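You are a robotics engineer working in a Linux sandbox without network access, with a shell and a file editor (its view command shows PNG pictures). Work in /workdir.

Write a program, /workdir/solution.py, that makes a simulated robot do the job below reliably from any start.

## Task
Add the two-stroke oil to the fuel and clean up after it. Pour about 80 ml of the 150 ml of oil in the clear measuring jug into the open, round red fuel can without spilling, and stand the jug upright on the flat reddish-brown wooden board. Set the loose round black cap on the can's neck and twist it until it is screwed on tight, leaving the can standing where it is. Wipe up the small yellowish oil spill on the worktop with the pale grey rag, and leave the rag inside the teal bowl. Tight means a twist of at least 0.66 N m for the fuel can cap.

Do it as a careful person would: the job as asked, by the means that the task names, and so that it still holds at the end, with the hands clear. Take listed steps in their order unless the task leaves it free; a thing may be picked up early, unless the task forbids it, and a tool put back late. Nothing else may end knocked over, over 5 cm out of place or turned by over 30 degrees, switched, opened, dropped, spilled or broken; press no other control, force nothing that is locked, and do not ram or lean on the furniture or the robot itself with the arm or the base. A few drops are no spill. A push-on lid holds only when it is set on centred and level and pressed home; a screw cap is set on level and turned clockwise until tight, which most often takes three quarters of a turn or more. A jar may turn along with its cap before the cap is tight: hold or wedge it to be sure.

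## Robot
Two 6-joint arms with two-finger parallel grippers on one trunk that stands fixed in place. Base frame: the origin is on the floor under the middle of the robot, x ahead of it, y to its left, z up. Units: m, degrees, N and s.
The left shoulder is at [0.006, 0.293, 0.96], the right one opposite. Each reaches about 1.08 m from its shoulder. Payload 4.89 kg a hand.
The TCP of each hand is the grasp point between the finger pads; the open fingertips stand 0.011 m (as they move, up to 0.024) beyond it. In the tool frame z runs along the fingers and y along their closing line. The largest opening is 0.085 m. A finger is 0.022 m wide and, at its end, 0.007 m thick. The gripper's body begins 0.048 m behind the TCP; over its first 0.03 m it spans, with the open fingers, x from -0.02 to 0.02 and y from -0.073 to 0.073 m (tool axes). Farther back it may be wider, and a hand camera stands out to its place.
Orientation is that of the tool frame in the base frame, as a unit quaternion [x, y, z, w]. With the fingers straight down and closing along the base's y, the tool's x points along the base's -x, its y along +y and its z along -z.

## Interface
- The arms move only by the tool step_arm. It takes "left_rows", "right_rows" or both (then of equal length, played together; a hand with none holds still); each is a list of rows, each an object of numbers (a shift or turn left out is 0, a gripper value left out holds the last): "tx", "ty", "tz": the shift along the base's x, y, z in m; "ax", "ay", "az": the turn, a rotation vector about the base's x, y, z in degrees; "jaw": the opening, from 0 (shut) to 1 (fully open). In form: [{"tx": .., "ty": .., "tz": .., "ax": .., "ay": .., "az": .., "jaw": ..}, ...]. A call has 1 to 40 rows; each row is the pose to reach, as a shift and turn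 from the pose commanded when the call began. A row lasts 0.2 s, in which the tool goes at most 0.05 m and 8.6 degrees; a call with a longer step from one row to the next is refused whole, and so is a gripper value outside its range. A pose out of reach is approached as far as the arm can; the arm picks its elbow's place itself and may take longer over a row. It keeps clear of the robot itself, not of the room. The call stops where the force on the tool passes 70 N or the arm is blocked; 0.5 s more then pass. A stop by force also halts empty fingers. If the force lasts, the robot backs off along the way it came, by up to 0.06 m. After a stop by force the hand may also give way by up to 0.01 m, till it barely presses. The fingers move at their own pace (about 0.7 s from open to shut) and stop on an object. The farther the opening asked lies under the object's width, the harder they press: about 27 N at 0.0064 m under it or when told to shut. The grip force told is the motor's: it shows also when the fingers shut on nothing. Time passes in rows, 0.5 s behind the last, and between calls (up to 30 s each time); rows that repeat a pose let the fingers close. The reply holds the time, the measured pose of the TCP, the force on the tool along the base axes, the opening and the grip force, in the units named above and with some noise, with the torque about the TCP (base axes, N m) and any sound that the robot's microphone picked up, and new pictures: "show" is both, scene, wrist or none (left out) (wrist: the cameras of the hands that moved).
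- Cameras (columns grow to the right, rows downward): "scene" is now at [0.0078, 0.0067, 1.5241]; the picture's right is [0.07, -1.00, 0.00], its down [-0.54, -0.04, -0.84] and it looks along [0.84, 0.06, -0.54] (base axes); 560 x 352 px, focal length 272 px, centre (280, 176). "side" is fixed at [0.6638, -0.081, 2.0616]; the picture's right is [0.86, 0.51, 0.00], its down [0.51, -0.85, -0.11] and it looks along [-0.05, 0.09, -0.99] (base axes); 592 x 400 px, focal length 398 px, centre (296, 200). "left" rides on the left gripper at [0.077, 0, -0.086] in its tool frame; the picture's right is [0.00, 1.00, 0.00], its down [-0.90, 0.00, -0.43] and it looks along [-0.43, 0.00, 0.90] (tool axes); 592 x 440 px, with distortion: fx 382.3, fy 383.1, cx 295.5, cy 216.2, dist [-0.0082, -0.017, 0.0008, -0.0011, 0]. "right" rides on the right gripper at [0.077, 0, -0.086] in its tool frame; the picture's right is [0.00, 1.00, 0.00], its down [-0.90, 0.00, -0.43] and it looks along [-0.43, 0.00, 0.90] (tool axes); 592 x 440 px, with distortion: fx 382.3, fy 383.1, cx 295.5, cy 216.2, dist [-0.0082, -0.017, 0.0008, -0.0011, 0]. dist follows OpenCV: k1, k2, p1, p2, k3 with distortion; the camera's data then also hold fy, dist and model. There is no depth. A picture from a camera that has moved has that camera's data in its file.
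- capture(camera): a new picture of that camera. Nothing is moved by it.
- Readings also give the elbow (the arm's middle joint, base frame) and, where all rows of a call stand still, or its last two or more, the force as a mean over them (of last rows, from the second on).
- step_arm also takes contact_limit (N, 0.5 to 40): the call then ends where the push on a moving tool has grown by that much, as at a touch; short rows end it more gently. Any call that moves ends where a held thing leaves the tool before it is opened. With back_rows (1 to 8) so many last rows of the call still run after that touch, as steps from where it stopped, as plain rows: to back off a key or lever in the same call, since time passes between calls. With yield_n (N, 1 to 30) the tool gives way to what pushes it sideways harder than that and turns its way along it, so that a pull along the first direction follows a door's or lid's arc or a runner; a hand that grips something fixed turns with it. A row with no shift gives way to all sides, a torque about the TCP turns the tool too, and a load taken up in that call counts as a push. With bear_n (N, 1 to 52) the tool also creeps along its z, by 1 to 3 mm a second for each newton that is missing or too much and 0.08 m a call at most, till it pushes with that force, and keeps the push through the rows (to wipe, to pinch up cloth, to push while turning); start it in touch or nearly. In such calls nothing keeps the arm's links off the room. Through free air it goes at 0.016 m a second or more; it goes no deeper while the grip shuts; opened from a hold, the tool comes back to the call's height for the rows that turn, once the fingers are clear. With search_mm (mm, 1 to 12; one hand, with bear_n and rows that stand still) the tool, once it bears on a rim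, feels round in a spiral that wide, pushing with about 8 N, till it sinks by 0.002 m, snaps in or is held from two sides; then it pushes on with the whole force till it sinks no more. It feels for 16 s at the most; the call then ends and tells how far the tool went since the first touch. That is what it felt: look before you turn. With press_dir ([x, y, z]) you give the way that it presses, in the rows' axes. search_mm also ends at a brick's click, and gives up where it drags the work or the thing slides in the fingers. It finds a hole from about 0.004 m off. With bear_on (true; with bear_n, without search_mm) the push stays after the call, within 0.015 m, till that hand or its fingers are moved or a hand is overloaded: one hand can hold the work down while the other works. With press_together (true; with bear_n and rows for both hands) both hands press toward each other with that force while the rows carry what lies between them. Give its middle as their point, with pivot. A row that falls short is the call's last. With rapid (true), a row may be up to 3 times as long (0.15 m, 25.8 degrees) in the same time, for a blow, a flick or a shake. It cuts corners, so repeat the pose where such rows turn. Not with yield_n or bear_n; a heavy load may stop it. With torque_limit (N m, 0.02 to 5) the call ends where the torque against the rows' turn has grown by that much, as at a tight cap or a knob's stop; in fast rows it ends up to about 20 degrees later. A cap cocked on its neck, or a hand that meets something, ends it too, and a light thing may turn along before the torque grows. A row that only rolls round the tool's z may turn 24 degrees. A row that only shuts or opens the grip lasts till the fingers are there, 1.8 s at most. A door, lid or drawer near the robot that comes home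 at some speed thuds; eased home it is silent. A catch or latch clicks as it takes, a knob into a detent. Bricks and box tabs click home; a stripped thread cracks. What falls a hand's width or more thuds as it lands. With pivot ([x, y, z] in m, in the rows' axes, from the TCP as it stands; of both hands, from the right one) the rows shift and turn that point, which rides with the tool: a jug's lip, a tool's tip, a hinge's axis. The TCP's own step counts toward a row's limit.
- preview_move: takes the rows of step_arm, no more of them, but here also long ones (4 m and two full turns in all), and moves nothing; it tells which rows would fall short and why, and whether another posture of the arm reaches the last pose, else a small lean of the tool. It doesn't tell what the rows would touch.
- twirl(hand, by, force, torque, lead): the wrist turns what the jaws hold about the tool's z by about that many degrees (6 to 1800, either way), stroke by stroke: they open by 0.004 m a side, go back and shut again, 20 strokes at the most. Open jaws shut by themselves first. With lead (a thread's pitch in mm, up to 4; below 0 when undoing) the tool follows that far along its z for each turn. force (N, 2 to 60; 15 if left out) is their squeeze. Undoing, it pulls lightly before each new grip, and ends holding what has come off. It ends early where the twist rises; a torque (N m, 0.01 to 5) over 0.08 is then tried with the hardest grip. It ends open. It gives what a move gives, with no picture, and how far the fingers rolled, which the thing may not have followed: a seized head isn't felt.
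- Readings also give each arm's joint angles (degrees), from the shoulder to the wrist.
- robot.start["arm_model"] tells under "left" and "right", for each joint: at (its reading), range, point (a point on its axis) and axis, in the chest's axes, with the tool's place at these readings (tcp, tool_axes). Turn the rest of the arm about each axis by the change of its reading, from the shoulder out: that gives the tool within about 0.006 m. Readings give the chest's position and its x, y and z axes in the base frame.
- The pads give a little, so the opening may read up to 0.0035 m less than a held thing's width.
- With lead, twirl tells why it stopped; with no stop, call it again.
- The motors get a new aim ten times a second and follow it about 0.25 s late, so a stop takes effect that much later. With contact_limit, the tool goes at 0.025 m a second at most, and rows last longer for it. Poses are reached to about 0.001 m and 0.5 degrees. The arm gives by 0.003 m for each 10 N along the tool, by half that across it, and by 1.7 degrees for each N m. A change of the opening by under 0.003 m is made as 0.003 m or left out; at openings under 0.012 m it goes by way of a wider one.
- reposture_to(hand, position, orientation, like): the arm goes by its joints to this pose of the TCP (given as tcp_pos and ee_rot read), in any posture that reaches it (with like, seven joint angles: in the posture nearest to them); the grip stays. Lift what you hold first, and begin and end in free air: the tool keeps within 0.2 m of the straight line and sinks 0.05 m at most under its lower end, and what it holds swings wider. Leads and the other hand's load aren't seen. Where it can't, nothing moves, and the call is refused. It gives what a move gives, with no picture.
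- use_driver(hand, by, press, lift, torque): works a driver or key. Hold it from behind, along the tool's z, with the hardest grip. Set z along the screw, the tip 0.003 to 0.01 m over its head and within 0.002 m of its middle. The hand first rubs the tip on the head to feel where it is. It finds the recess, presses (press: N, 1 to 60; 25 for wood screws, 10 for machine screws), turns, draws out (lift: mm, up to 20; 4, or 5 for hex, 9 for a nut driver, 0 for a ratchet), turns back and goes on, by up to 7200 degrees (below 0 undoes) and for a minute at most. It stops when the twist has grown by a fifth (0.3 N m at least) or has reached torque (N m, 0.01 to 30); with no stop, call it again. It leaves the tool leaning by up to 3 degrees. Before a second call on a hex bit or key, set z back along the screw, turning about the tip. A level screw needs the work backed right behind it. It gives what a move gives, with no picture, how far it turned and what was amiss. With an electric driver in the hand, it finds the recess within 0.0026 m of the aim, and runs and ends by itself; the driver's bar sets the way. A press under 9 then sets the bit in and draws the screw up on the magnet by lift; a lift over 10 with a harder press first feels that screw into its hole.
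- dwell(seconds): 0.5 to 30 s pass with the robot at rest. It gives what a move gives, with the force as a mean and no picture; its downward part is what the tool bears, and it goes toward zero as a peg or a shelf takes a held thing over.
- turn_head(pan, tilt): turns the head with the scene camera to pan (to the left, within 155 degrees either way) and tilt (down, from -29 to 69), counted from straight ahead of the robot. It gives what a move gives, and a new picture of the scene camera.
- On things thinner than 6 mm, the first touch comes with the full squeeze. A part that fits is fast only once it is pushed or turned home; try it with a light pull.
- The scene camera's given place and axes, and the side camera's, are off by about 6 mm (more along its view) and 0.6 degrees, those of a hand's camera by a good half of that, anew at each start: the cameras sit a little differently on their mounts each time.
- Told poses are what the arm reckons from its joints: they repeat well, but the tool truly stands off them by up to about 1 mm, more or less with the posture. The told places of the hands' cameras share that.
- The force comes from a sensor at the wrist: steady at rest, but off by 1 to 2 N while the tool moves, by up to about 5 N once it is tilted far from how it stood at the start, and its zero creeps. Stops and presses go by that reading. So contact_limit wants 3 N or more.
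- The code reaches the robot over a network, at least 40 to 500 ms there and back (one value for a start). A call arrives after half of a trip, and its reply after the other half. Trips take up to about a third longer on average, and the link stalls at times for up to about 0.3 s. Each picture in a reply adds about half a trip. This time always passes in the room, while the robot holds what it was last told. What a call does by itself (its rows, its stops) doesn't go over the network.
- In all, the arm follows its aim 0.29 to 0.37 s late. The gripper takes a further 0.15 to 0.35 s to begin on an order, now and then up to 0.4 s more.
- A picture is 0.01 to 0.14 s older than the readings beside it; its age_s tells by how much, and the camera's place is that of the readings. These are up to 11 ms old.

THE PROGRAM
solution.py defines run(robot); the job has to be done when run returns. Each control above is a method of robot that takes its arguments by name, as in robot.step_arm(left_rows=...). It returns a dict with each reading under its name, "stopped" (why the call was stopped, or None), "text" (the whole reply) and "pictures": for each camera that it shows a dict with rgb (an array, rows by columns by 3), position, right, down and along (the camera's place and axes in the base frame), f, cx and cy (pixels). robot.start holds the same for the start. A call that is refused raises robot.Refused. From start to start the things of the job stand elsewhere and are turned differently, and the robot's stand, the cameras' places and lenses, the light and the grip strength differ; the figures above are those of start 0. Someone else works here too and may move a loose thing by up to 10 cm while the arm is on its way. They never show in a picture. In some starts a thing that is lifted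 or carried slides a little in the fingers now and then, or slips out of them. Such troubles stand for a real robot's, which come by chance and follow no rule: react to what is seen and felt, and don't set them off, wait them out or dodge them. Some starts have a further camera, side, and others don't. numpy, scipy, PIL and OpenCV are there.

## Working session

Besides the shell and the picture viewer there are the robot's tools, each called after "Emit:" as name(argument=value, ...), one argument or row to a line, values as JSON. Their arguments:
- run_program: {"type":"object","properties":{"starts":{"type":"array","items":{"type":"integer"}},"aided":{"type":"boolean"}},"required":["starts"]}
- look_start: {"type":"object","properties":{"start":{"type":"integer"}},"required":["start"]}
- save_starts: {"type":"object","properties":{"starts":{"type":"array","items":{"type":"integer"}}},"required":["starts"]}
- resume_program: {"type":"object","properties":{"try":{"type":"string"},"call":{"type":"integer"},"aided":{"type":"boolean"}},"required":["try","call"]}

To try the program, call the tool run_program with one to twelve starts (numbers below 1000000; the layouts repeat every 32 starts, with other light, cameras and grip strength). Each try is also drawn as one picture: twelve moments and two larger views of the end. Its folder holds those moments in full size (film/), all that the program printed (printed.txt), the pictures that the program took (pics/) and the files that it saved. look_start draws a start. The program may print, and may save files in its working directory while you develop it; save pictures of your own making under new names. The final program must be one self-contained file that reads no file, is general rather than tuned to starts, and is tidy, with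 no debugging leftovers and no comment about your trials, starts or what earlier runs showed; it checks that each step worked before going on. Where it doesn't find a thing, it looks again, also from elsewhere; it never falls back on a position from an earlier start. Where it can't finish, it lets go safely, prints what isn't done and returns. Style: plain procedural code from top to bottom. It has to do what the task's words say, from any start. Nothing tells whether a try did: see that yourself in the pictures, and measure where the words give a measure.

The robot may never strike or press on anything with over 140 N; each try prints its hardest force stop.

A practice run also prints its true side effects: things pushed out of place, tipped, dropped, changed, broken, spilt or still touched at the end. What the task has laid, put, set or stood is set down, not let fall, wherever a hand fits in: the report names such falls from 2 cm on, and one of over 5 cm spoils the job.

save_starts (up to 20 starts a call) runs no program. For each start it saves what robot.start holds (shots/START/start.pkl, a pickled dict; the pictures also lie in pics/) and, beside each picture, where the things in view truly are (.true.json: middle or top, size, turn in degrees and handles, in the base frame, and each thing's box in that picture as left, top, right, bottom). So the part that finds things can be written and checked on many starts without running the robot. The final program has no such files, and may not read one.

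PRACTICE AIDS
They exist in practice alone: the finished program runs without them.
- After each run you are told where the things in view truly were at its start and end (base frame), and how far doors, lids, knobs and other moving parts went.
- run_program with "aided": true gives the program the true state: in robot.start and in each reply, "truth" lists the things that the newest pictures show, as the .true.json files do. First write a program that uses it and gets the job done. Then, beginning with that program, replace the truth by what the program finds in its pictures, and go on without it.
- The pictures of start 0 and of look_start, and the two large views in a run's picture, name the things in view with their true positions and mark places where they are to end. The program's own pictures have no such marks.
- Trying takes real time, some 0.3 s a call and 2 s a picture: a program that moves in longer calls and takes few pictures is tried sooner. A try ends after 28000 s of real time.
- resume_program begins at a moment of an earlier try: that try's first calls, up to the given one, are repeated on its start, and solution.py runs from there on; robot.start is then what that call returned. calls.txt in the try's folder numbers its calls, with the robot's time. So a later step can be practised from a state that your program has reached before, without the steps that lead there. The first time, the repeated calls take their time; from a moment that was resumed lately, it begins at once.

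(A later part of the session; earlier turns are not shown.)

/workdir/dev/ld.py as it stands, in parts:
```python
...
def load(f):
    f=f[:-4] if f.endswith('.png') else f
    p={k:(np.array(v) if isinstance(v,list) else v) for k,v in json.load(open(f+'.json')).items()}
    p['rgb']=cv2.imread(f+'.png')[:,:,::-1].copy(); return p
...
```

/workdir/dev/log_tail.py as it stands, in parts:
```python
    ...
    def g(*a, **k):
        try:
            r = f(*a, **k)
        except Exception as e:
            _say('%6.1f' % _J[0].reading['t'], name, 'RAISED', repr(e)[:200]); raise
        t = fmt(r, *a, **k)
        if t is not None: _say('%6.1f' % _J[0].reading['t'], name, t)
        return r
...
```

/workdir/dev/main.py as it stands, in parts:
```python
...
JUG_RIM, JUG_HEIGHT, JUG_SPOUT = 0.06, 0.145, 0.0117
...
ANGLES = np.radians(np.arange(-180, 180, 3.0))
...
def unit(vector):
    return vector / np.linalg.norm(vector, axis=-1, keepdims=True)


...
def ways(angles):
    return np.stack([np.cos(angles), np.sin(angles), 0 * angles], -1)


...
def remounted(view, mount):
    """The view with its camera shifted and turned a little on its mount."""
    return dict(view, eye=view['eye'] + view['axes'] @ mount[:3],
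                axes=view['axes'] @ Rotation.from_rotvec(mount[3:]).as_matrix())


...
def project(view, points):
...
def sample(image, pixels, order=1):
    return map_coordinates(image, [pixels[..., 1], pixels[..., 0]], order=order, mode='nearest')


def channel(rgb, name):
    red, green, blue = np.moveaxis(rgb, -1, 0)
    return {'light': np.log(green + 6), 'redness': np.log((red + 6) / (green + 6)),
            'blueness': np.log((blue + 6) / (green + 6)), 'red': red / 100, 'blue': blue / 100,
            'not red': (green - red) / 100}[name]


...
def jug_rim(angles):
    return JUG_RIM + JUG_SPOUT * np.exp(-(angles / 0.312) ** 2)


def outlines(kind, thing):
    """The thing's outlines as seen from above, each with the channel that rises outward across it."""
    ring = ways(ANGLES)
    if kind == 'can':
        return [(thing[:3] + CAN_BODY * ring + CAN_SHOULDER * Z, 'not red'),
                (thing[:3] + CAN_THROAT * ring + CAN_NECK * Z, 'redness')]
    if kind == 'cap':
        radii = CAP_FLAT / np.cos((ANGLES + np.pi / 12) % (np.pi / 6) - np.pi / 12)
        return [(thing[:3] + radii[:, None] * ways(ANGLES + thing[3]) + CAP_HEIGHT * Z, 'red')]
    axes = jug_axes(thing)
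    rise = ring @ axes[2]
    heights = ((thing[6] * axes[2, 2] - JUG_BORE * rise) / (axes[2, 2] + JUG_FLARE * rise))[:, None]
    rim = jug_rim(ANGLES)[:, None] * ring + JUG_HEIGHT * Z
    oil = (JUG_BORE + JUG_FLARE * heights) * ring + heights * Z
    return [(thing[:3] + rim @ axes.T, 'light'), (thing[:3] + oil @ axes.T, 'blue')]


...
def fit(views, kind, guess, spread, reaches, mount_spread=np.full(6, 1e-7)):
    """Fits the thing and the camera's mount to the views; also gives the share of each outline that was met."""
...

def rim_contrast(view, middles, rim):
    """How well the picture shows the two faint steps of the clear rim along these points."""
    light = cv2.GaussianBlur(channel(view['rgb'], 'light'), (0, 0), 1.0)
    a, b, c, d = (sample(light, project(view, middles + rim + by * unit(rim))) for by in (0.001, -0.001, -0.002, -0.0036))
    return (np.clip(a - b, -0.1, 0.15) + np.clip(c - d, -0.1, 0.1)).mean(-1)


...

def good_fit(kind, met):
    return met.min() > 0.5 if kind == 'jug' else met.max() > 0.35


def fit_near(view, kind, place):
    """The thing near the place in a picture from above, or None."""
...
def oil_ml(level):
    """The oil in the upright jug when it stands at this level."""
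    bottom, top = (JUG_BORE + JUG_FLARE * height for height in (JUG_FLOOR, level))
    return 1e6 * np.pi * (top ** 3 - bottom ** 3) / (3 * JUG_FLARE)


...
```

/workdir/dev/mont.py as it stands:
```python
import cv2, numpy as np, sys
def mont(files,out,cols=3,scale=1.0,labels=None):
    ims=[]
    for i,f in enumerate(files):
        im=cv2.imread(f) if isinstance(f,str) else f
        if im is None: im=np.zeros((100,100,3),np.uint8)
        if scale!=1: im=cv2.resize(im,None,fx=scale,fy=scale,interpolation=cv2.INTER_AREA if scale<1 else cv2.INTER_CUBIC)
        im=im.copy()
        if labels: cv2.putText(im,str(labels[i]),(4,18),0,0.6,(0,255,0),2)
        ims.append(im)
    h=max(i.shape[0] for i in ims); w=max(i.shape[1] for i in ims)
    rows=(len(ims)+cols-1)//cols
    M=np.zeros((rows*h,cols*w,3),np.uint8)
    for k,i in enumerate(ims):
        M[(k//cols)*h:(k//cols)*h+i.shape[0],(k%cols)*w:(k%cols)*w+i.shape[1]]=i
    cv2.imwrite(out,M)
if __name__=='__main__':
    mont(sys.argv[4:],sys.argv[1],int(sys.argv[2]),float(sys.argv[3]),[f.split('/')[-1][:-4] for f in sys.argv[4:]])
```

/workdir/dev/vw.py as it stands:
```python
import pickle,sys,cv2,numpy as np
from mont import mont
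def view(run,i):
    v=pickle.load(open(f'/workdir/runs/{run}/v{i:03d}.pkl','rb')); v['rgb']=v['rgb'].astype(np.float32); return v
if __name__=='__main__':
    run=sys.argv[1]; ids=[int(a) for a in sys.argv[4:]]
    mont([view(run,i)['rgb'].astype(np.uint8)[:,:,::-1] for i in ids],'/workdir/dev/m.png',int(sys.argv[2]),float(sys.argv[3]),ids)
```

```bash
cd /workdir/dev; python3 - <<'E'
from vw import view
import cv2,numpy as np
ims=[]
for i in (16,17,18):
    v=view('013_start5',i)['rgb'].astype(np.uint8)[:,:,::-1]
    ims.append(cv2.resize(v[60:400,130:470],None,fx=1.7,fy=1.7,interpolation=cv2.INTER_CUBIC))
cv2.imwrite('m.png',np.hstack(ims))
E
cat ../runs/013_start5/log.txt | head -60
```

```text
  10.3 sight right can v1 [ 0.5792 -0.1639  0.94  ] -> (array([ 0.5583, -0.1349,  0.94  ]), np.float64(-0.14))
  13.4 fit can v2 [ 0.5663 -0.1468  0.9459] met [1.   0.92] ([0.57, -0.15, 1.04], -90.0, 0)
  15.1 fit can v3 [ 0.5665 -0.1466  0.9459] met [1.   0.88] ([0.57, -0.15, 1.04], -90.0, 0)
  30.4 fit can v8 [ 0.5701 -0.15    0.9404] met [0.92 0.86] ([0.57, -0.15, 1.04], -90.0, 0)
  30.4 calibrate right [ 0.0012  0.0054  0.0055  0.0012 -0.0035 -0.0033] bench 0.9404
  38.0 sight left jug v9 [0.536  0.072  0.9404] -> (array([0.5501, 0.0627, 0.9404]), np.float64(-0.82))
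  41.1 fit jug v10 [ 0.5446  0.0714  0.9411  1.5688 -0.0026 -0.0042  0.0258] met [0.97 1.  ] ([0.54, 0.055, 1.012], -90.0, 0)
  43.0 fit jug v11 [ 0.5448  0.0715  0.9412  1.573  -0.0017 -0.0038  0.0258] met [1. 1.] ([0.54, 0.055, 1.012], -90.0, 0)
  58.5 fit jug v16 [0.5403 0.0717 0.9404 1.5704 0.     0.     0.0257] met [0.94 0.99] ([0.54, 0.055, 1.012], -90.0, 0)
  58.5 calibrate left [ 0.002  -0.0025  0.0008  0.001   0.004   0.002 ] bench 0.9404
  70.8 fit jug v17 [ 0.5402  0.0719  0.9404  1.5716  0.0005 -0.0008  0.0256] met [0.96 1.  ] ([0.54, 0.055, 1.012], -90.0, 0)
  74.1 fit jug v18 [0.5211 0.0516 0.9258 1.9205 0.0063 0.0071 0.0175] met [0.38 0.38] ([0.54, 0.055, 1.012], -90.0, 0)
  74.1 take_jug RAISED Setback('the jug has been moved')
  74.1 pour_oil RAISED Setback('the jug has been moved')
  89.3 let_go ok
  93.0 fit can v19 [ 0.5698 -0.1501  0.9407] met [1.   0.92] ([0.57, -0.15, 1.04], -90.0, 0)
 101.0 fit jug v20 [ 0.5404  0.0717  0.9405  1.5774  0.0002 -0.0002  0.0257] met [1. 1.] ([0.54, 0.055, 1.012], -90.0, 0)
 113.0 fit jug v21 [0.5405 0.0718 0.9405 1.5736 0.0005 0.0001 0.0256] met [0.95 1.  ] ([0.54, 0.055, 1.012], -90.0, 0)
 116.3 fit jug v22 [ 0.5203  0.05    0.9272 -2.082  -0.0048  0.0036  0.0198] met [0.46 0.35] ([0.54, 0.055, 1.012], -90.0, 0)
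 116.3 take_jug RAISED Setback('the jug has been moved')
 116.3 pour_oil RAISED Setback('the jug has been moved')
 131.5 let_go ok
 135.2 fit can v23 [ 0.5699 -0.1499  0.9406] met [1.   0.92] ([0.57, -0.15, 1.04], -90.0, 0)
 143.1 fit jug v24 [ 0.5404  0.0717  0.9406  1.5743  0.0005 -0.0005  0.0258] met [0.98 1.  ] ([0.54, 0.055, 1.012], -90.0, 0)
 155.2 fit jug v25 [ 0.5405  0.0718  0.9405  1.5739  0.0005 -0.0001  0.0256] met [0.98 1.  ] ([0.54, 0.055, 1.012], -90.0, 0)
 158.4 fit jug v26 [ 0.5205  0.0507  0.9291  1.7669 -0.0116 -0.008   0.0184] met [0.39 0.46] ([0.54, 0.055, 1.012], -90.0, 0)
 158.4 take_jug RAISED Setback('the jug has been moved')
 158.4 pour_oil RAISED Setback('the jug has been moved')
 173.5 let_go ok
 177.2 fit can v27 [ 0.5701 -0.15    0.9401] met [1.  0.9] ([0.57, -0.15, 1.04], -90.0, 0)
 185.2 fit jug v28 [ 0.5405  0.0718  0.9404  1.578   0.0003 -0.0006  0.0257] met [1. 1.] ([0.54, 0.055, 1.012], -90.0, 0)
 197.1 fit jug v29 [ 0.5405  0.0718  0.9404  1.5787  0.0003 -0.0005  0.0256] met [1. 1.] ([0.54, 0.055, 1.012], -90.0, 0)
 200.4 fit jug v30 [ 0.5154  0.0548  0.9258 -1.8071  0.0014  0.0087  0.0188] met [0.32 0.41] ([0.54, 0.055, 1.012], -90.0, 0)
 200.4 take_jug RAISED Setback('the jug has been moved')
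 200.4 pour_oil RAISED Setback('the jug has been moved')
 215.5 let_go ok
 219.2 fit can v31 [ 0.5699 -0.1499  0.9406] met [1.   0.88] ([0.57, -0.15, 1.04], -90.0, 0)
 227.2 fit jug v32 [ 0.5404  0.0717  0.9406  1.5777  0.0003 -0.0006  0.0257] met [1. 1.] ([0.54, 0.055, 1.012], -90.0, 0)
 239.4 fit jug v33 [ 0.5404  0.0717  0.9406  1.5767  0.0002 -0.0004  0.0256] met [0.98 1.  ] ([0.54, 0.055, 1.012], -90.0, 0)
 242.8 fit jug v34 [ 0.5244  0.0589  0.9443  0.8749 -0.0069  0.011   0.0192] met [0.33 0.41] ([0.54, 0.055, 1.012], -90.0, 0)
 242.8 take_jug RAISED Setback('the jug has been moved')
 242.8 pour_oil RAISED Setback('the jug has been moved')
 257.9 let_go ok
```

View /workdir/dev/m.png

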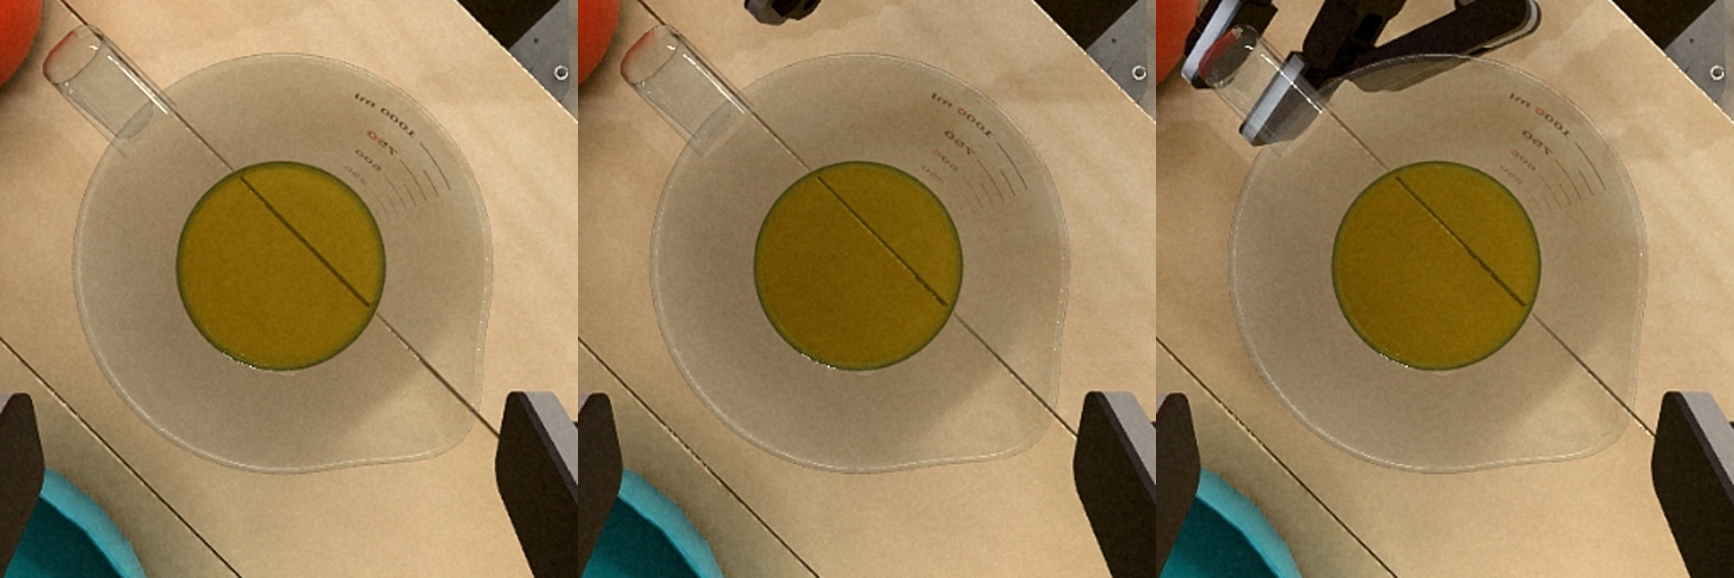

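```bash
cd /workdir/dev; python3 - <<'E'
from main import *
from vw import view
import pickle
place=np.array([0.5403,0.0717,0.9404]); m=place+JUG_HEIGHT*Z
rows=[]
A=np.radians(np.arange(-180,180,0.4))
for i in (16,17,18,22,26,30):
    v=view('013_start5',i)
    pts=m+(jug_rim(A)[None,:,None]+np.arange(-.008,.008,.0002)[:,None,None])*ways(A+np.pi/2)[None]
    px=project(v,pts)
    im=np.dstack([sample(v['rgb'][...,c],px,3) for c in (2,1,0)])
    rows.append(np.clip((im-100)*1.8+100,0,255).astype(np.uint8)); rows.append(np.zeros((4,len(A),3),np.uint8))
cv2.imwrite('m.png',cv2.resize(np.vstack(rows),None,fx=1.7,fy=1.7))
E
```

```text
(no output)
```

View /workdir/dev/m.png

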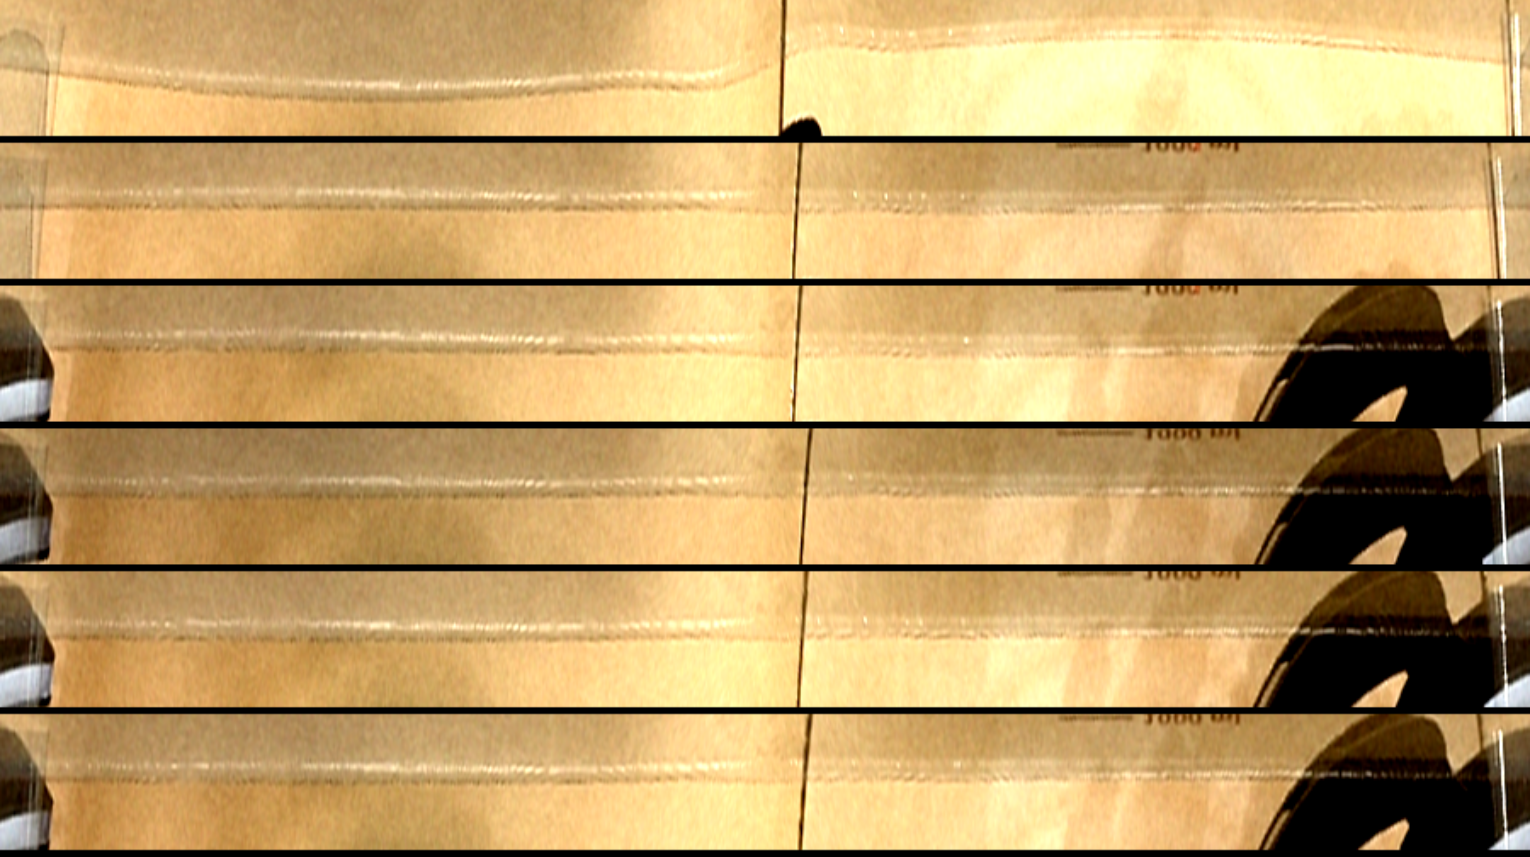

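```bash
cd /workdir/dev; cat t7.py | head -50; cat ld.py; python3 - <<'E'
import pickle
d=pickle.load(open('../runs/012_start2/D.pkl','rb'))
print(d.keys()); print({k:(type(v)) for k,v in d['jug0'].items()} if isinstance(d['jug0'],dict) else type(d['jug0']))
m=pickle.load(open('mounts.pkl','rb')); print(type(m)); print(list(m.items())[:2])
d=pickle.load(open('../runs/006_start0/top1.pkl','rb')); print(type(d)); print(d.keys() if isinstance(d,dict) else [type(x) for x in d])
E
```

```text
from t6 import *
M=pickle.load(open('mounts.pkl','rb')); DD={s:pickle.load(open(f'../runs/012_start{s}/D.pkl','rb')) for s in range(2,12)}
for k,names,h in [('jug',['jug4','jug0'],'left'),('jug',['jugoff'],'left'),('can',['can4','can0'],'right'),('can',['cap0'],'right'),('cap',['cap0','cap1','can4'],'right'),('board',['board'],'right'),('bowl',['bowl'],'left'),('rag',['rag','spill'],'left'),('spill',['spill'],'left')]:
    print(names); ev([((s,n),D[n],D['dy'][1],M[s][h]) for s,D in DD.items() for n in names],[k])
import json, cv2, numpy as np, glob, os
def load(f):
    f=f[:-4] if f.endswith('.png') else f
    p={k:(np.array(v) if isinstance(v,list) else v) for k,v in json.load(open(f+'.json')).items()}
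    p['rgb']=cv2.imread(f+'.png')[:,:,::-1].copy(); return p
def run_of(s): return sorted(glob.glob(f'/workdir/runs/0[01][09]_start{s}'))[0]
dict_keys(['dy', 'scene0', 'jug0', 'jug1', 'jug2', 'jug3', 'jug4', 'jugoff', 'spill', 'rag', 'bowl', 'can0', 'can1', 'can2', 'can3', 'can4', 'board', 'cap0', 'cap1', 'scene1'])
{'position': <class 'numpy.ndarray'>, 'right': <class 'numpy.ndarray'>, 'down': <class 'numpy.ndarray'>, 'along': <class 'numpy.ndarray'>, 'f': <class 'float'>, 'cx': <class 'float'>, 'cy': <class 'float'>, 'fy': <class 'float'>, 'dist': <class 'numpy.ndarray'>, 'model': <class 'str'>, 'age_s': <class 'float'>, 'rgb': <class 'numpy.ndarray'>}
<class 'dict'>
[(2, {'left': array([ 0.00030053, -0.00275909,  0.00168402,  0.00203926,  0.0016491 ,
        0.00056349]), 'right': array([ 2.11367585e-03,  3.51314073e-03, -1.68799220e-03, -1.58238432e-03,
       -4.01343243e-05, -6.77845743e-04])}), (3, {'left': array([-0.00241916,  0.00094759,  0.00588772,  0.00209595, -0.00054245,
       -0.00303727]), 'right': array([-0.00386751,  0.00033777,  0.00563566, -0.00260256,  0.0039167 ,
       -0.00190879])})]
<class 'dict'>
dict_keys(['pic', 'r'])
```

```bash
cd /workdir/dev; cat > data.py <<'E'
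from main import *
from vw import view
import pickle
np.set_printoptions(precision=4,suppress=True,linewidth=190)
M=pickle.load(open('/workdir/dev/mounts.pkl','rb'))
def asview(p,mount=np.zeros(6),cam='left'):
    v={'camera':cam,'rgb':p['rgb'].astype(np.float32),'eye':np.array(p['position']),'axes':np.column_stack([p['right'],p['down'],p['along']]),'focal':np.array([p['f'],p.get('fy',p['f'])]),'centre':np.array([p['cx'],p['cy']]),'lens':p.get('dist',np.zeros(5))}
    return remounted(v,mount)
DD={s:pickle.load(open(f'/workdir/runs/012_start{s}/D.pkl','rb')) for s in range(2,12)}
def jugviews():
    out=[]
    for s,D in DD.items():
        for n in ('jug4','jug0'):
            out.append((f'{s}{n}',asview(D[n],M[s]['left']),np.array([0.54,0.0698+D['dy'][1],0.94])))
    for i in (17,18,22,26,30): out.append((f'v{i}',view('013_start5',i),np.array([0.5403,0.0717,0.9404])))
    return out
E
python3 - <<'E'
from data import *
import matplotlib; matplotlib.use('Agg'); import matplotlib.pyplot as P
fig,ax=P.subplots(2,4,figsize=(18,9)); O=np.arange(-.007,.005,.0002)
for name,v,pl in jugviews():
    if 'jug0' in name: continue
    j=fit_near(v,'jug',pl) if name not in('v18','v22','v26','v30') else j
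    r=v['rgb']+6
    ch={'light':np.log(r[...,1]),'B/R':np.log(r[...,2]/r[...,0]),'logB':np.log(r[...,2]),'logR':np.log(r[...,0])}
    pts=j[:3]+JUG_HEIGHT*Z+(jug_rim(ANGLES)[None,:,None]+O[:,None,None])*ways(ANGLES+j[3])[None]
    px=project(v,pts)
    for k,(n,im) in enumerate(ch.items()):
        p=sample(im,px,3); p=p-p[O>.002].mean(0)
        ax[0,k].plot(O*1e3,np.median(p,1),label=name,ls='--' if name[0]=='v' else '-'); ax[0,k].set_title(n)
        ax[1,k].plot(O*1e3,1.48*np.median(abs(p-np.median(p,1)[:,None]),1),ls='--' if name[0]=='v' else '-')
ax[0,0].legend(fontsize=7); P.tight_layout(); P.savefig('m.png',dpi=80)
E
```

```text
Traceback (most recent call last):
  File "<stdin>", line 2, in <module>
ModuleNotFoundError: No module named 'matplotlib'
```

View /workdir/dev/m.png

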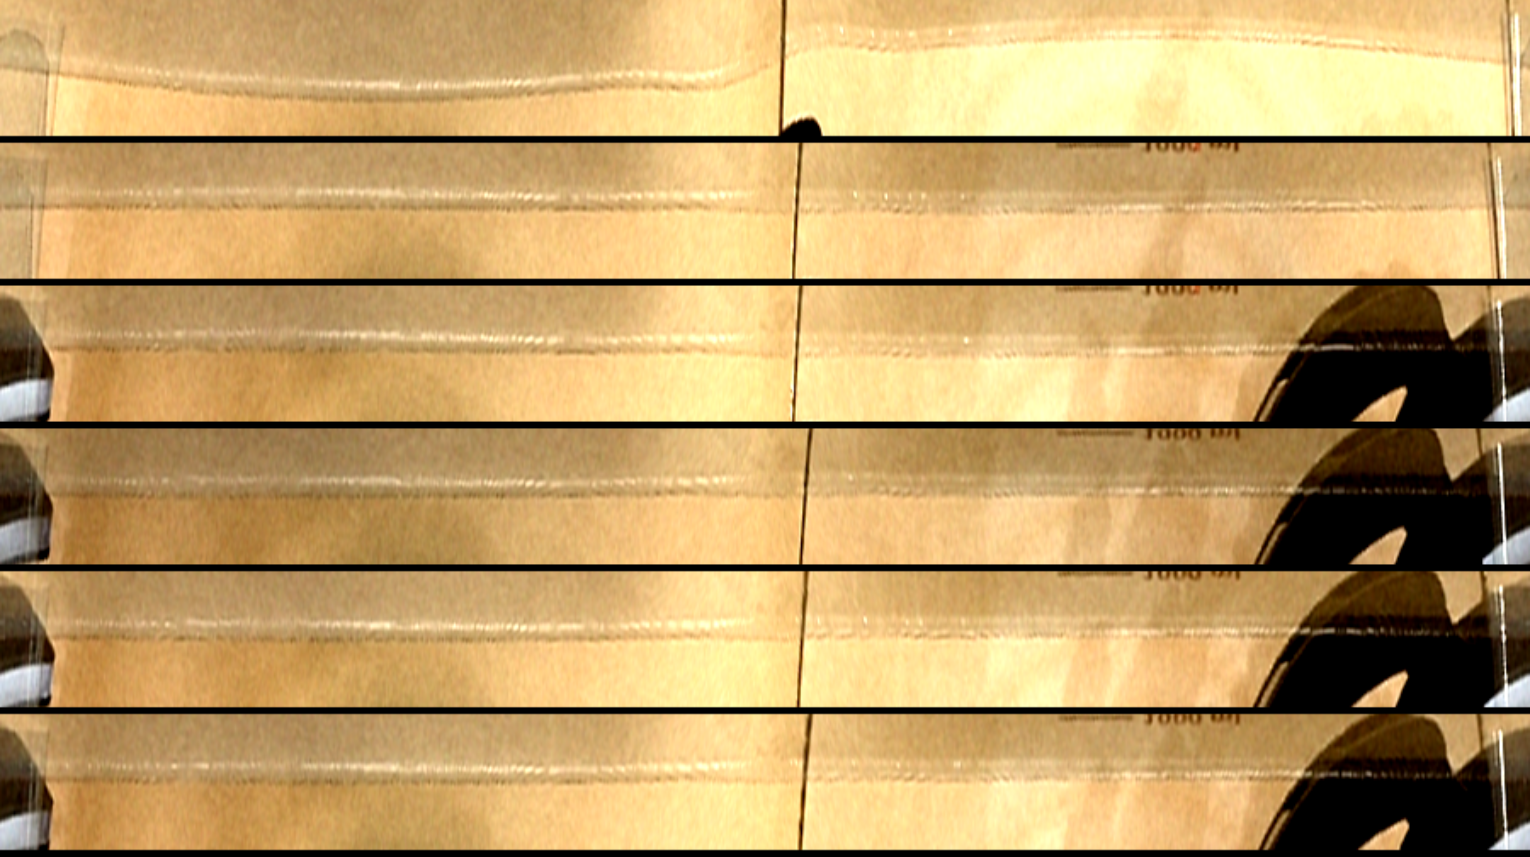

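```bash
cd /workdir/dev; python3 - <<'E'
from data import *
O=np.arange(-.005,.0031,.0005); R={}
print(O*1e3)
for name,v,pl in jugviews():
    if 'jug0' in name or name in('v26','v30'): continue
    j=fit_near(v,'jug',pl) if name not in('v18','v22','v26','v30') else j
    r=v['rgb']+6
    ch={'logB':np.log(r[...,2]),'logR':np.log(r[...,0]),'B/R':np.log(r[...,2]/r[...,0])}
    pts=j[:3]+JUG_HEIGHT*Z+(jug_rim(ANGLES)[None,:,None]+O[:,None,None])*ways(ANGLES+j[3])[None]
    px=project(v,pts)
    for k,(n,im) in enumerate(ch.items()):
        p=sample(im,px,3); p=p-p[O>.0014].mean(0)
        R.setdefault(n,[]).append('%-7s'%name+' '.join('%3d'%round(100*x) for x in np.median(p,1))+'  | sd %.1f %.1f'%tuple(148*np.median(abs(p-np.median(p,1)[:,None]),1)[[2,8]]))
for n in R: print(n); print('\n'.join(R[n]))
E
```

```text
[-5.  -4.5 -4.  -3.5 -3.  -2.5 -2.  -1.5 -1.  -0.5 -0.   0.5  1.   1.5  2.   2.5  3. ]
logB
2jug4  -13 -14 -13 -12 -12 -13 -11  -7  -4  -5  -7 -10  -7  -1   1   0   0  | sd 15.6 15.9
3jug4  -16 -17 -16 -15 -11  -6  -3  -5  -7  -8  -5   0   0   0   0   0   0  | sd 11.9 5.6
4jug4  -15 -14 -13 -12 -10  -7  -4  -6  -8 -11  -4   1   0   0   0   0   0  | sd 16.5 6.1
5jug4  -12 -12 -10 -10 -10  -5  -3  -5  -5 -11  -3   3   0   0   0   0   0  | sd 14.9 6.5
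6jug4  -15 -14 -14 -13  -9  -6  -4  -6  -7 -11  -4   2   0   0   0   0   0  | sd 14.1 6.6
7jug4  -13 -12 -12 -11  -9  -6  -4  -6  -6 -12  -5   3   0   0   0   0   0  | sd 13.2 5.5
8jug4  -11 -11 -10 -10  -7  -5  -3  -4  -4 -12  -4   3   0   0   0   0   0  | sd 16.0 5.3
9jug4  -14 -14 -14 -13 -12  -5  -2  -5  -5 -13  -5   2   0   0   0   0   0  | sd 15.2 7.0
10jug4 -14 -13 -12 -12 -10  -5   0  -5  -5 -16  -4   4   0   0   0   0   0  | sd 15.9 6.7
11jug4 -10 -10 -10 -11 -10  -8  -8  -5  -3  -4  -6  -7  -6  -2   0   1   1  | sd 15.0 15.7
v17    -12 -12 -12 -12  -9  -5  -2  -4  -5 -10  -4   2  -1   0   0   0   0  | sd 11.0 6.6
v18     -3  -2  -2  -2  -1   3  14   7   0  -5  -3   1  -1   0   0   0   0  | sd 19.4 12.6
v22     -2  -1  -2   0   1   4  12   8   7   1   0   0   0   0   0   0   1  | sd 18.1 15.7
logR
2jug4  -17 -17 -16 -16 -16 -15 -15 -12  -9  -9 -11 -12  -8  -2   1   1   1  | sd 8.5 8.3
3jug4  -19 -18 -17 -17 -15 -11  -9 -10 -11 -10  -5  -1   0   0   0   0   0  | sd 4.8 3.2
4jug4  -18 -18 -17 -16 -15 -12 -10 -11 -13 -12  -6  -1   0   0   0   0   0  | sd 8.9 2.6
5jug4  -15 -15 -15 -14 -13 -10  -9 -10 -10 -13  -5   1   0   0   0   0   0  | sd 9.8 3.9
6jug4  -18 -18 -17 -16 -15 -12  -9 -12 -12 -14  -6   0   0   0   0   0   0  | sd 7.5 3.2
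7jug4  -16 -16 -15 -15 -14 -12 -10 -11 -11 -14  -6   1   0   0   0   0   0  | sd 8.9 3.1
8jug4  -15 -14 -13 -14 -12 -10  -9  -9 -10 -13  -5   1   0   0   0   0   0  | sd 9.8 3.0
9jug4  -15 -15 -16 -15 -15 -11  -8 -11 -10 -14  -6   1   0   0   0   0   0  | sd 8.9 3.6
10jug4 -16 -17 -16 -15 -14 -10  -8 -11 -10 -15  -6   1   0   0   0   0   0  | sd 8.4 3.5
11jug4 -14 -14 -15 -14 -14 -12 -12  -9  -7  -8 -10 -10  -7  -3   0   1   1  | sd 7.9 8.4
v17    -16 -15 -15 -14 -13 -10  -8 -10 -10 -12  -5   0   0   0   0   0   0  | sd 4.5 4.2
v18    -11  -9  -9  -9  -9  -6   0  -6  -9 -10  -5   0  -1   0   0   0   0  | sd 8.3 4.9
v22     -9  -9  -8  -8  -7  -6  -2  -5  -6  -7  -3  -1   0   0   0   0   0  | sd 9.0 7.4
B/R
2jug4    1   2   1   2   2   2   2   4   5   4   3   2   1   1   0   0   0  | sd 6.5 7.7
3jug4    1   1   2   1   4   6   5   4   4   2   1   1   0   0   0   0   0  | sd 6.3 3.9
4jug4    1   1   2   2   3   5   5   5   4   1   1   1   0   0   0   0   0  | sd 7.0 3.5
5jug4    3   3   3   4   3   5   6   6   5   1   2   2   0   0   0   0   0  | sd 6.8 3.6
6jug4    2   2   2   3   3   5   6   5   4   1   2   2   0   0   0   0   0  | sd 6.9 3.8
7jug4    3   3   3   3   4   5   5   5   5   2   2   2   0   0   0   0   0  | sd 6.5 3.0
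8jug4    2   2   2   3   4   6   6   5   5   1   2   2   0   0   0   0   0  | sd 6.1 2.6
9jug4    2   2   2   2   4   6   6   5   5   1   1   1   0   0   0   0   0  | sd 7.4 3.6
10jug4   1   2   2   2   3   5   7   5   5   0   1   3   0   0   0   0   0  | sd 8.5 4.5
11jug4   2   2   2   2   2   2   2   3   4   4   3   2   2   1   0   0  -1  | sd 7.5 7.5
v17      2   2   2   2   3   5   6   5   5   2   2   2   0   0   0   0   0  | sd 6.1 3.5
v18      3   3   3   3   5   6   9   7   7   5   1   1   0   0   0   0   0  | sd 9.2 6.7
v22      4   4   4   4   5   7   7   8   9   5   3   1   0   0   0   0   0  | sd 9.3 7.2
```

```bash
cd /workdir/dev; python3 - <<'E'
import re
s=open('main.py').read()
s=s.replace("""    return {'light': np.log(green + 6), 'redness'""","""    return {'light': np.log(green + 6), 'red light': np.log(red + 6), 'redness'""")
s=s.replace("(thing[:3] + rim @ axes.T, 'light')","(thing[:3] + rim @ axes.T, 'red light')")
old=s[s.index("def rim_contrast"):s.index("def good_fit")]
new='''def rim_contrast(view, middles, rim, width):
    """How well the picture shows the clear rim along these points, as a faint step of about this width."""
    light = cv2.GaussianBlur(channel(view['rgb'], 'red light'), (0, 0), 700 * width)
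    outside, inside = (sample(light, project(view, middles + rim + by * unit(rim))) for by in (width, -width))
    step = outside - inside
    return np.where(np.abs(step) < 0.4, np.clip(step, -0.1, 0.1), 0.0).mean(-1)


def guess_jug(view, place):
    """Searches near the place for the rim, and round the rim for the spout."""
    middle = place + JUG_HEIGHT * Z
    for across, step, width in ((14, 0.002, 0.002), (3, 0.001, 0.001), (2, 0.0004, 0.0008)):
        shifts = np.arange(-across, across + 1) * step
        grid = middle + np.stack(np.meshgrid(shifts, shifts, np.arange(-4, 5) * 2 * step), -1).reshape(-1, 3)
        middle = grid[rim_contrast(view, grid[:, None], JUG_RIM * ways(ANGLES[::2]), width).argmax()]
    arc = np.linspace(-0.36, 0.36, 25)
    arcs = ways(ANGLES[:, None] + arc)
    spouts = rim_contrast(view, middle, arcs * jug_rim(arc)[:, None], 0.001) - rim_contrast(view, middle, arcs * JUG_RIM, 0.001)
    return np.r_[middle - JUG_HEIGHT * Z, ANGLES[spouts.argmax()], 0.0, 0.0, 0.02]


'''
s=s.replace(old,new); open('main.py','w').write(s)
E
cat > t9.py <<'E'
from data import *
import time,sys
rng=np.random.default_rng(0)
V=jugviews()
for n in ('top1','top2'):
    d=pickle.load(open(f'../runs/006_start0/{n}.pkl','rb')); v=asview(d['pic']); 
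    e=v['eye']; V.append((n,v,None))
for name,v,pl in V:
    if pl is None:
        a=v['axes'][:,2]; print(v['eye'],a); continue
    for k in range(2):
        p=pl+np.r_[rng.uniform(-.018,.018,2),rng.uniform(-.008,.008)]
        t=time.time(); g=guess_jug(v,p); t=time.time()-t
        m=g[:3]+JUG_HEIGHT*Z
        j=fit([v],'jug',g,[0.01, 0.01, 1e-7, 1e-7, 0.1, 0.1, 0.01], (1.5,))[0]
        j,_,met=fit([v],'jug',j,[0.01, 0.01, 0.01, 0.1, 0.1, 0.1, 0.01], (3, 1.5, 1.5))
        print('%-7s'%name,((g[:3]-pl)*1e3).round(1),'c %.3f %.3f'%(rim_contrast(v,m,JUG_RIM*ways(ANGLES),.002),rim_contrast(v,m,JUG_RIM*ways(ANGLES),.001)),'->',((j[:3]-pl)*1e3).round(1),np.degrees(j[3:6]).round(1),'%.1f'%oil_ml(j[6]),met.round(2),'%.2fs'%t)
E
python3 t9.py
```

```text
2jug4   [-0.7 -1.7 -0.1] c 0.063 0.076 -> [-0.9 -1.7 -0.3] [90.1 -0.  -0. ] 149.5 [[0.99 1.  ]] 0.16s
2jug4   [-0.8 -1.7  0.6] c 0.063 0.077 -> [-0.9 -1.7 -0.3] [90.1 -0.  -0. ] 149.5 [[0.99 1.  ]] 0.14s
2jug0   [-0.6 -1.1  0.7] c 0.063 0.080 -> [-0.8 -1.6 -0.2] [90.  -0.   0.1] 150.4 [[1. 1.]] 0.10s
2jug0   [-0.3 -1.2  0. ] c 0.063 0.080 -> [-0.8 -1.6 -0.2] [90.  -0.   0.1] 150.4 [[1. 1.]] 0.11s
3jug4   [-1.1  1.2  0.9] c 0.074 0.080 -> [-1.3  0.9  0.5] [89.8  0.  -0. ] 146.3 [[0.98 1.  ]] 0.10s
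3jug4   [-1.1  1.1  0.7] c 0.073 0.080 -> [-1.3  0.9  0.5] [89.8  0.  -0. ] 146.2 [[0.98 1.  ]] 0.10s
3jug0   [-0.8  0.6  0.5] c 0.067 0.076 -> [-1.4  0.7  0.5] [89.8  0.   0.1] 146.3 [[0.96 1.  ]] 0.10s
3jug0   [-0.9  0.7  0.4] c 0.067 0.076 -> [-1.4  0.7  0.5] [89.8  0.   0.1] 146.2 [[0.96 1.  ]] 0.10s
4jug4   [ 0.2  1.2 -0. ] c 0.070 0.080 -> [-0.   1.  -0.4] [90. -0.  0.] 148.1 [[0.99 1.  ]] 0.10s
4jug4   [-0.1  1.1  0.4] c 0.070 0.080 -> [-0.   1.  -0.4] [90. -0. -0.] 148.1 [[0.99 1.  ]] 0.10s
4jug0   [0.2 1.  0.2] c 0.070 0.080 -> [-0.3  0.9 -0.2] [90.  -0.1  0.1] 148.3 [[0.98 1.  ]] 0.10s
4jug0   [-0.   1.3  1. ] c 0.070 0.081 -> [-0.3  0.9 -0.2] [90.  -0.1  0.1] 148.3 [[0.98 1.  ]] 0.09s
5jug4   [0.5 1.6 2.1] c 0.061 0.078 -> [0.5 1.8 1.4] [90.2  0.   0. ] 150.1 [[1. 1.]] 0.10s
5jug4   [0.5 1.6 1.9] c 0.060 0.076 -> [0.5 1.8 1.4] [90.2  0.  -0. ] 150.1 [[1. 1.]] 0.11s
5jug0   [0.8 1.8 1.5] c 0.060 0.077 -> [0.4 1.6 1.4] [90.1 -0.   0.1] 150.5 [[1. 1.]] 0.10s
5jug0   [0.6 1.8 2. ] c 0.060 0.078 -> [0.4 1.6 1.4] [90.2 -0.   0.1] 150.5 [[1. 1.]] 0.10s
6jug4   [ 1.6 -0.   0.6] c 0.074 0.084 -> [ 1.5 -0.3  0.5] [90.2 -0.  -0. ] 149.9 [[1. 1.]] 0.10s
6jug4   [1.6 0.2 0.9] c 0.075 0.085 -> [ 1.5 -0.3  0.5] [90.2 -0.  -0. ] 149.9 [[1. 1.]] 0.10s
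6jug0   [1.7 0.  0. ] c 0.069 0.081 -> [ 1.4 -0.4  0.1] [90.3 -0.1  0. ] 150.0 [[0.98 1.  ]] 0.10s
6jug0   [1.7 0.3 0. ] c 0.070 0.081 -> [ 1.4 -0.4  0.1] [90.4 -0.1  0. ] 150.0 [[0.99 1.  ]] 0.09s
7jug4   [-0.4  1.7  0.7] c 0.067 0.082 -> [-0.5  1.6 -0.2] [90.1  0.   0. ] 150.7 [[0.98 1.  ]] 0.10s
7jug4   [-0.5  1.8  0.8] c 0.067 0.082 -> [-0.5  1.6 -0.1] [90.1  0.   0. ] 150.7 [[0.98 1.  ]] 0.09s
7jug0   [-0.2  1.5  0.6] c 0.069 0.081 -> [-0.6  1.6 -0.2] [90.  -0.1  0.2] 151.0 [[1. 1.]] 0.09s
7jug0   [-0.2  1.6  0. ] c 0.068 0.078 -> [-0.6  1.6 -0.2] [90.  -0.1  0.2] 151.0 [[1. 1.]] 0.09s
8jug4   [ 0.5  2.  -0.8] c 0.064 0.080 -> [-0.   1.8 -0.5] [90.3  0.   0. ] 151.0 [[1. 1.]] 0.10s
8jug4   [-0.1  1.9  0.7] c 0.063 0.081 -> [-0.   1.8 -0.5] [90.3  0.   0. ] 150.8 [[1. 1.]] 0.10s
8jug0   [ 0.6  2.  -0.7] c 0.063 0.080 -> [-0.2  2.1 -0.6] [90.3  0.1  0.2] 150.8 [[1. 1.]] 0.10s
8jug0   [ 0.5  2.1 -0.6] c 0.063 0.080 -> [-0.2  2.1 -0.6] [90.3  0.1  0.2] 150.8 [[1. 1.]] 0.09s
9jug4   [ 0.9  0.4 -0.6] c 0.060 0.077 -> [ 0.5  0.1 -0.4] [89.8  0.   0. ] 150.7 [[0.99 1.  ]] 0.09s
9jug4   [1.  0.1 0.1] c 0.063 0.078 -> [ 0.5  0.1 -0.4] [89.8  0.   0. ] 150.7 [[0.99 1.  ]] 0.09s
9jug0   [1.  0.2 1. ] c 0.063 0.079 -> [0.6 0.1 0. ] [90.1 -0.   0.1] 150.5 [[1. 1.]] 0.10s
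9jug0   [ 1.1 -0.1  0.5] c 0.062 0.078 -> [0.6 0.1 0.1] [90.1 -0.   0.1] 150.4 [[1. 1.]] 0.10s
10jug4  [-0.   0.6  0.2] c 0.066 0.081 -> [-0.4  0.6  0.3] [90. -0.  0.] 150.4 [[0.99 1.  ]] 0.10s
10jug4  [-0.4  0.7  0.9] c 0.066 0.080 -> [-0.4  0.6  0.3] [90. -0.  0.] 150.4 [[0.99 1.  ]] 0.10s
10jug0  [-0.1  0.2  0.7] c 0.065 0.081 -> [-0.1  0.3  0.3] [90.1 -0.1 -0.1] 150.5 [[1. 1.]] 0.09s
10jug0  [0.  0.5 0.9] c 0.067 0.083 -> [-0.1  0.3  0.3] [90.1 -0.1 -0.1] 150.6 [[1. 1.]] 0.09s
11jug4  [ 0.9 -0.4  0.2] c 0.063 0.076 -> [ 0.4 -0.5  0.1] [90.1 -0.   0. ] 145.4 [[0.99 1.  ]] 0.09s
11jug4  [ 0.6 -0.1  1.1] c 0.064 0.077 -> [ 0.4 -0.5  0.1] [90.1 -0.   0. ] 145.4 [[1. 1.]] 0.10s
11jug0  [ 0.7 -0.5  0.1] c 0.068 0.077 -> [ 0.3 -0.6 -0.2] [90.2  0.   0.2] 145.2 [[1. 1.]] 0.09s
11jug0  [ 0.8 -0.7  0.3] c 0.068 0.078 -> [ 0.4 -0.6 -0.2] [90.2  0.   0.2] 145.1 [[1. 1.]] 0.09s
v17     [-0.4  0.1  1.1] c 0.071 0.076 -> [-0.1  0.2  0. ] [90.  0. -0.] 149.7 [[0.98 1.  ]] 0.09s
v17     [ 0.2  0.3 -0.1] c 0.072 0.080 -> [-0.1  0.2  0. ] [90.  0. -0.] 149.7 [[0.98 1.  ]] 0.11s
v18     [ 0.4  0.5 -0. ] c 0.042 0.052 -> [-0.2  0.4  0.2] [90.   0.1 -0. ] 149.0 [[0.82 1.  ]] 0.10s
v18     [ 0.8  1.1 -0.7] c 0.047 0.038 -> [-0.2  0.3  0.2] [-107.5    0.    -0. ] 148.6 [[0.71 1.  ]] 0.13s
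v22     [ 0.5 -0.2  0.2] c 0.037 0.051 -> [0.1 0.  0.3] [90.3  0.1 -0. ] 148.5 [[0.83 1.  ]] 0.12s
v22     [ 0.5 -0.1  0. ] c 0.034 0.048 -> [0.1 0.  0.3] [90.3  0.1 -0. ] 148.6 [[0.82 1.  ]] 0.10s
v26     [  0.5   7.3 -14.4] c 0.044 0.031 -> [  0.1   3.6 -15.2] [90.3 -1.3  0.1] 110.8 [[0.58 0.49]] 0.10s
v26     [-0.   0.1  1.1] c 0.031 0.042 -> [0.2 0.1 0.1] [90.2  0.1 -0. ] 149.3 [[0.79 1.  ]] 0.10s
v30     [  0.6   6.4 -13.3] c 0.046 0.032 -> [ -0.2   3.2 -12.1] [91.  -0.9  0.4] 110.2 [[0.52 0.52]] 0.10s
v30     [  0.6   6.6 -12.7] c 0.046 0.031 -> [ -0.3   3.3 -12.1] [91.5 -0.8  0.6] 107.8 [[0.49 0.56]] 0.10s
[0.541  0.0688 1.2904] [ 0.0009  0.0023 -1.    ]
[0.5411 0.0701 1.2909] [-0.001  -0.0012 -1.    ]
```

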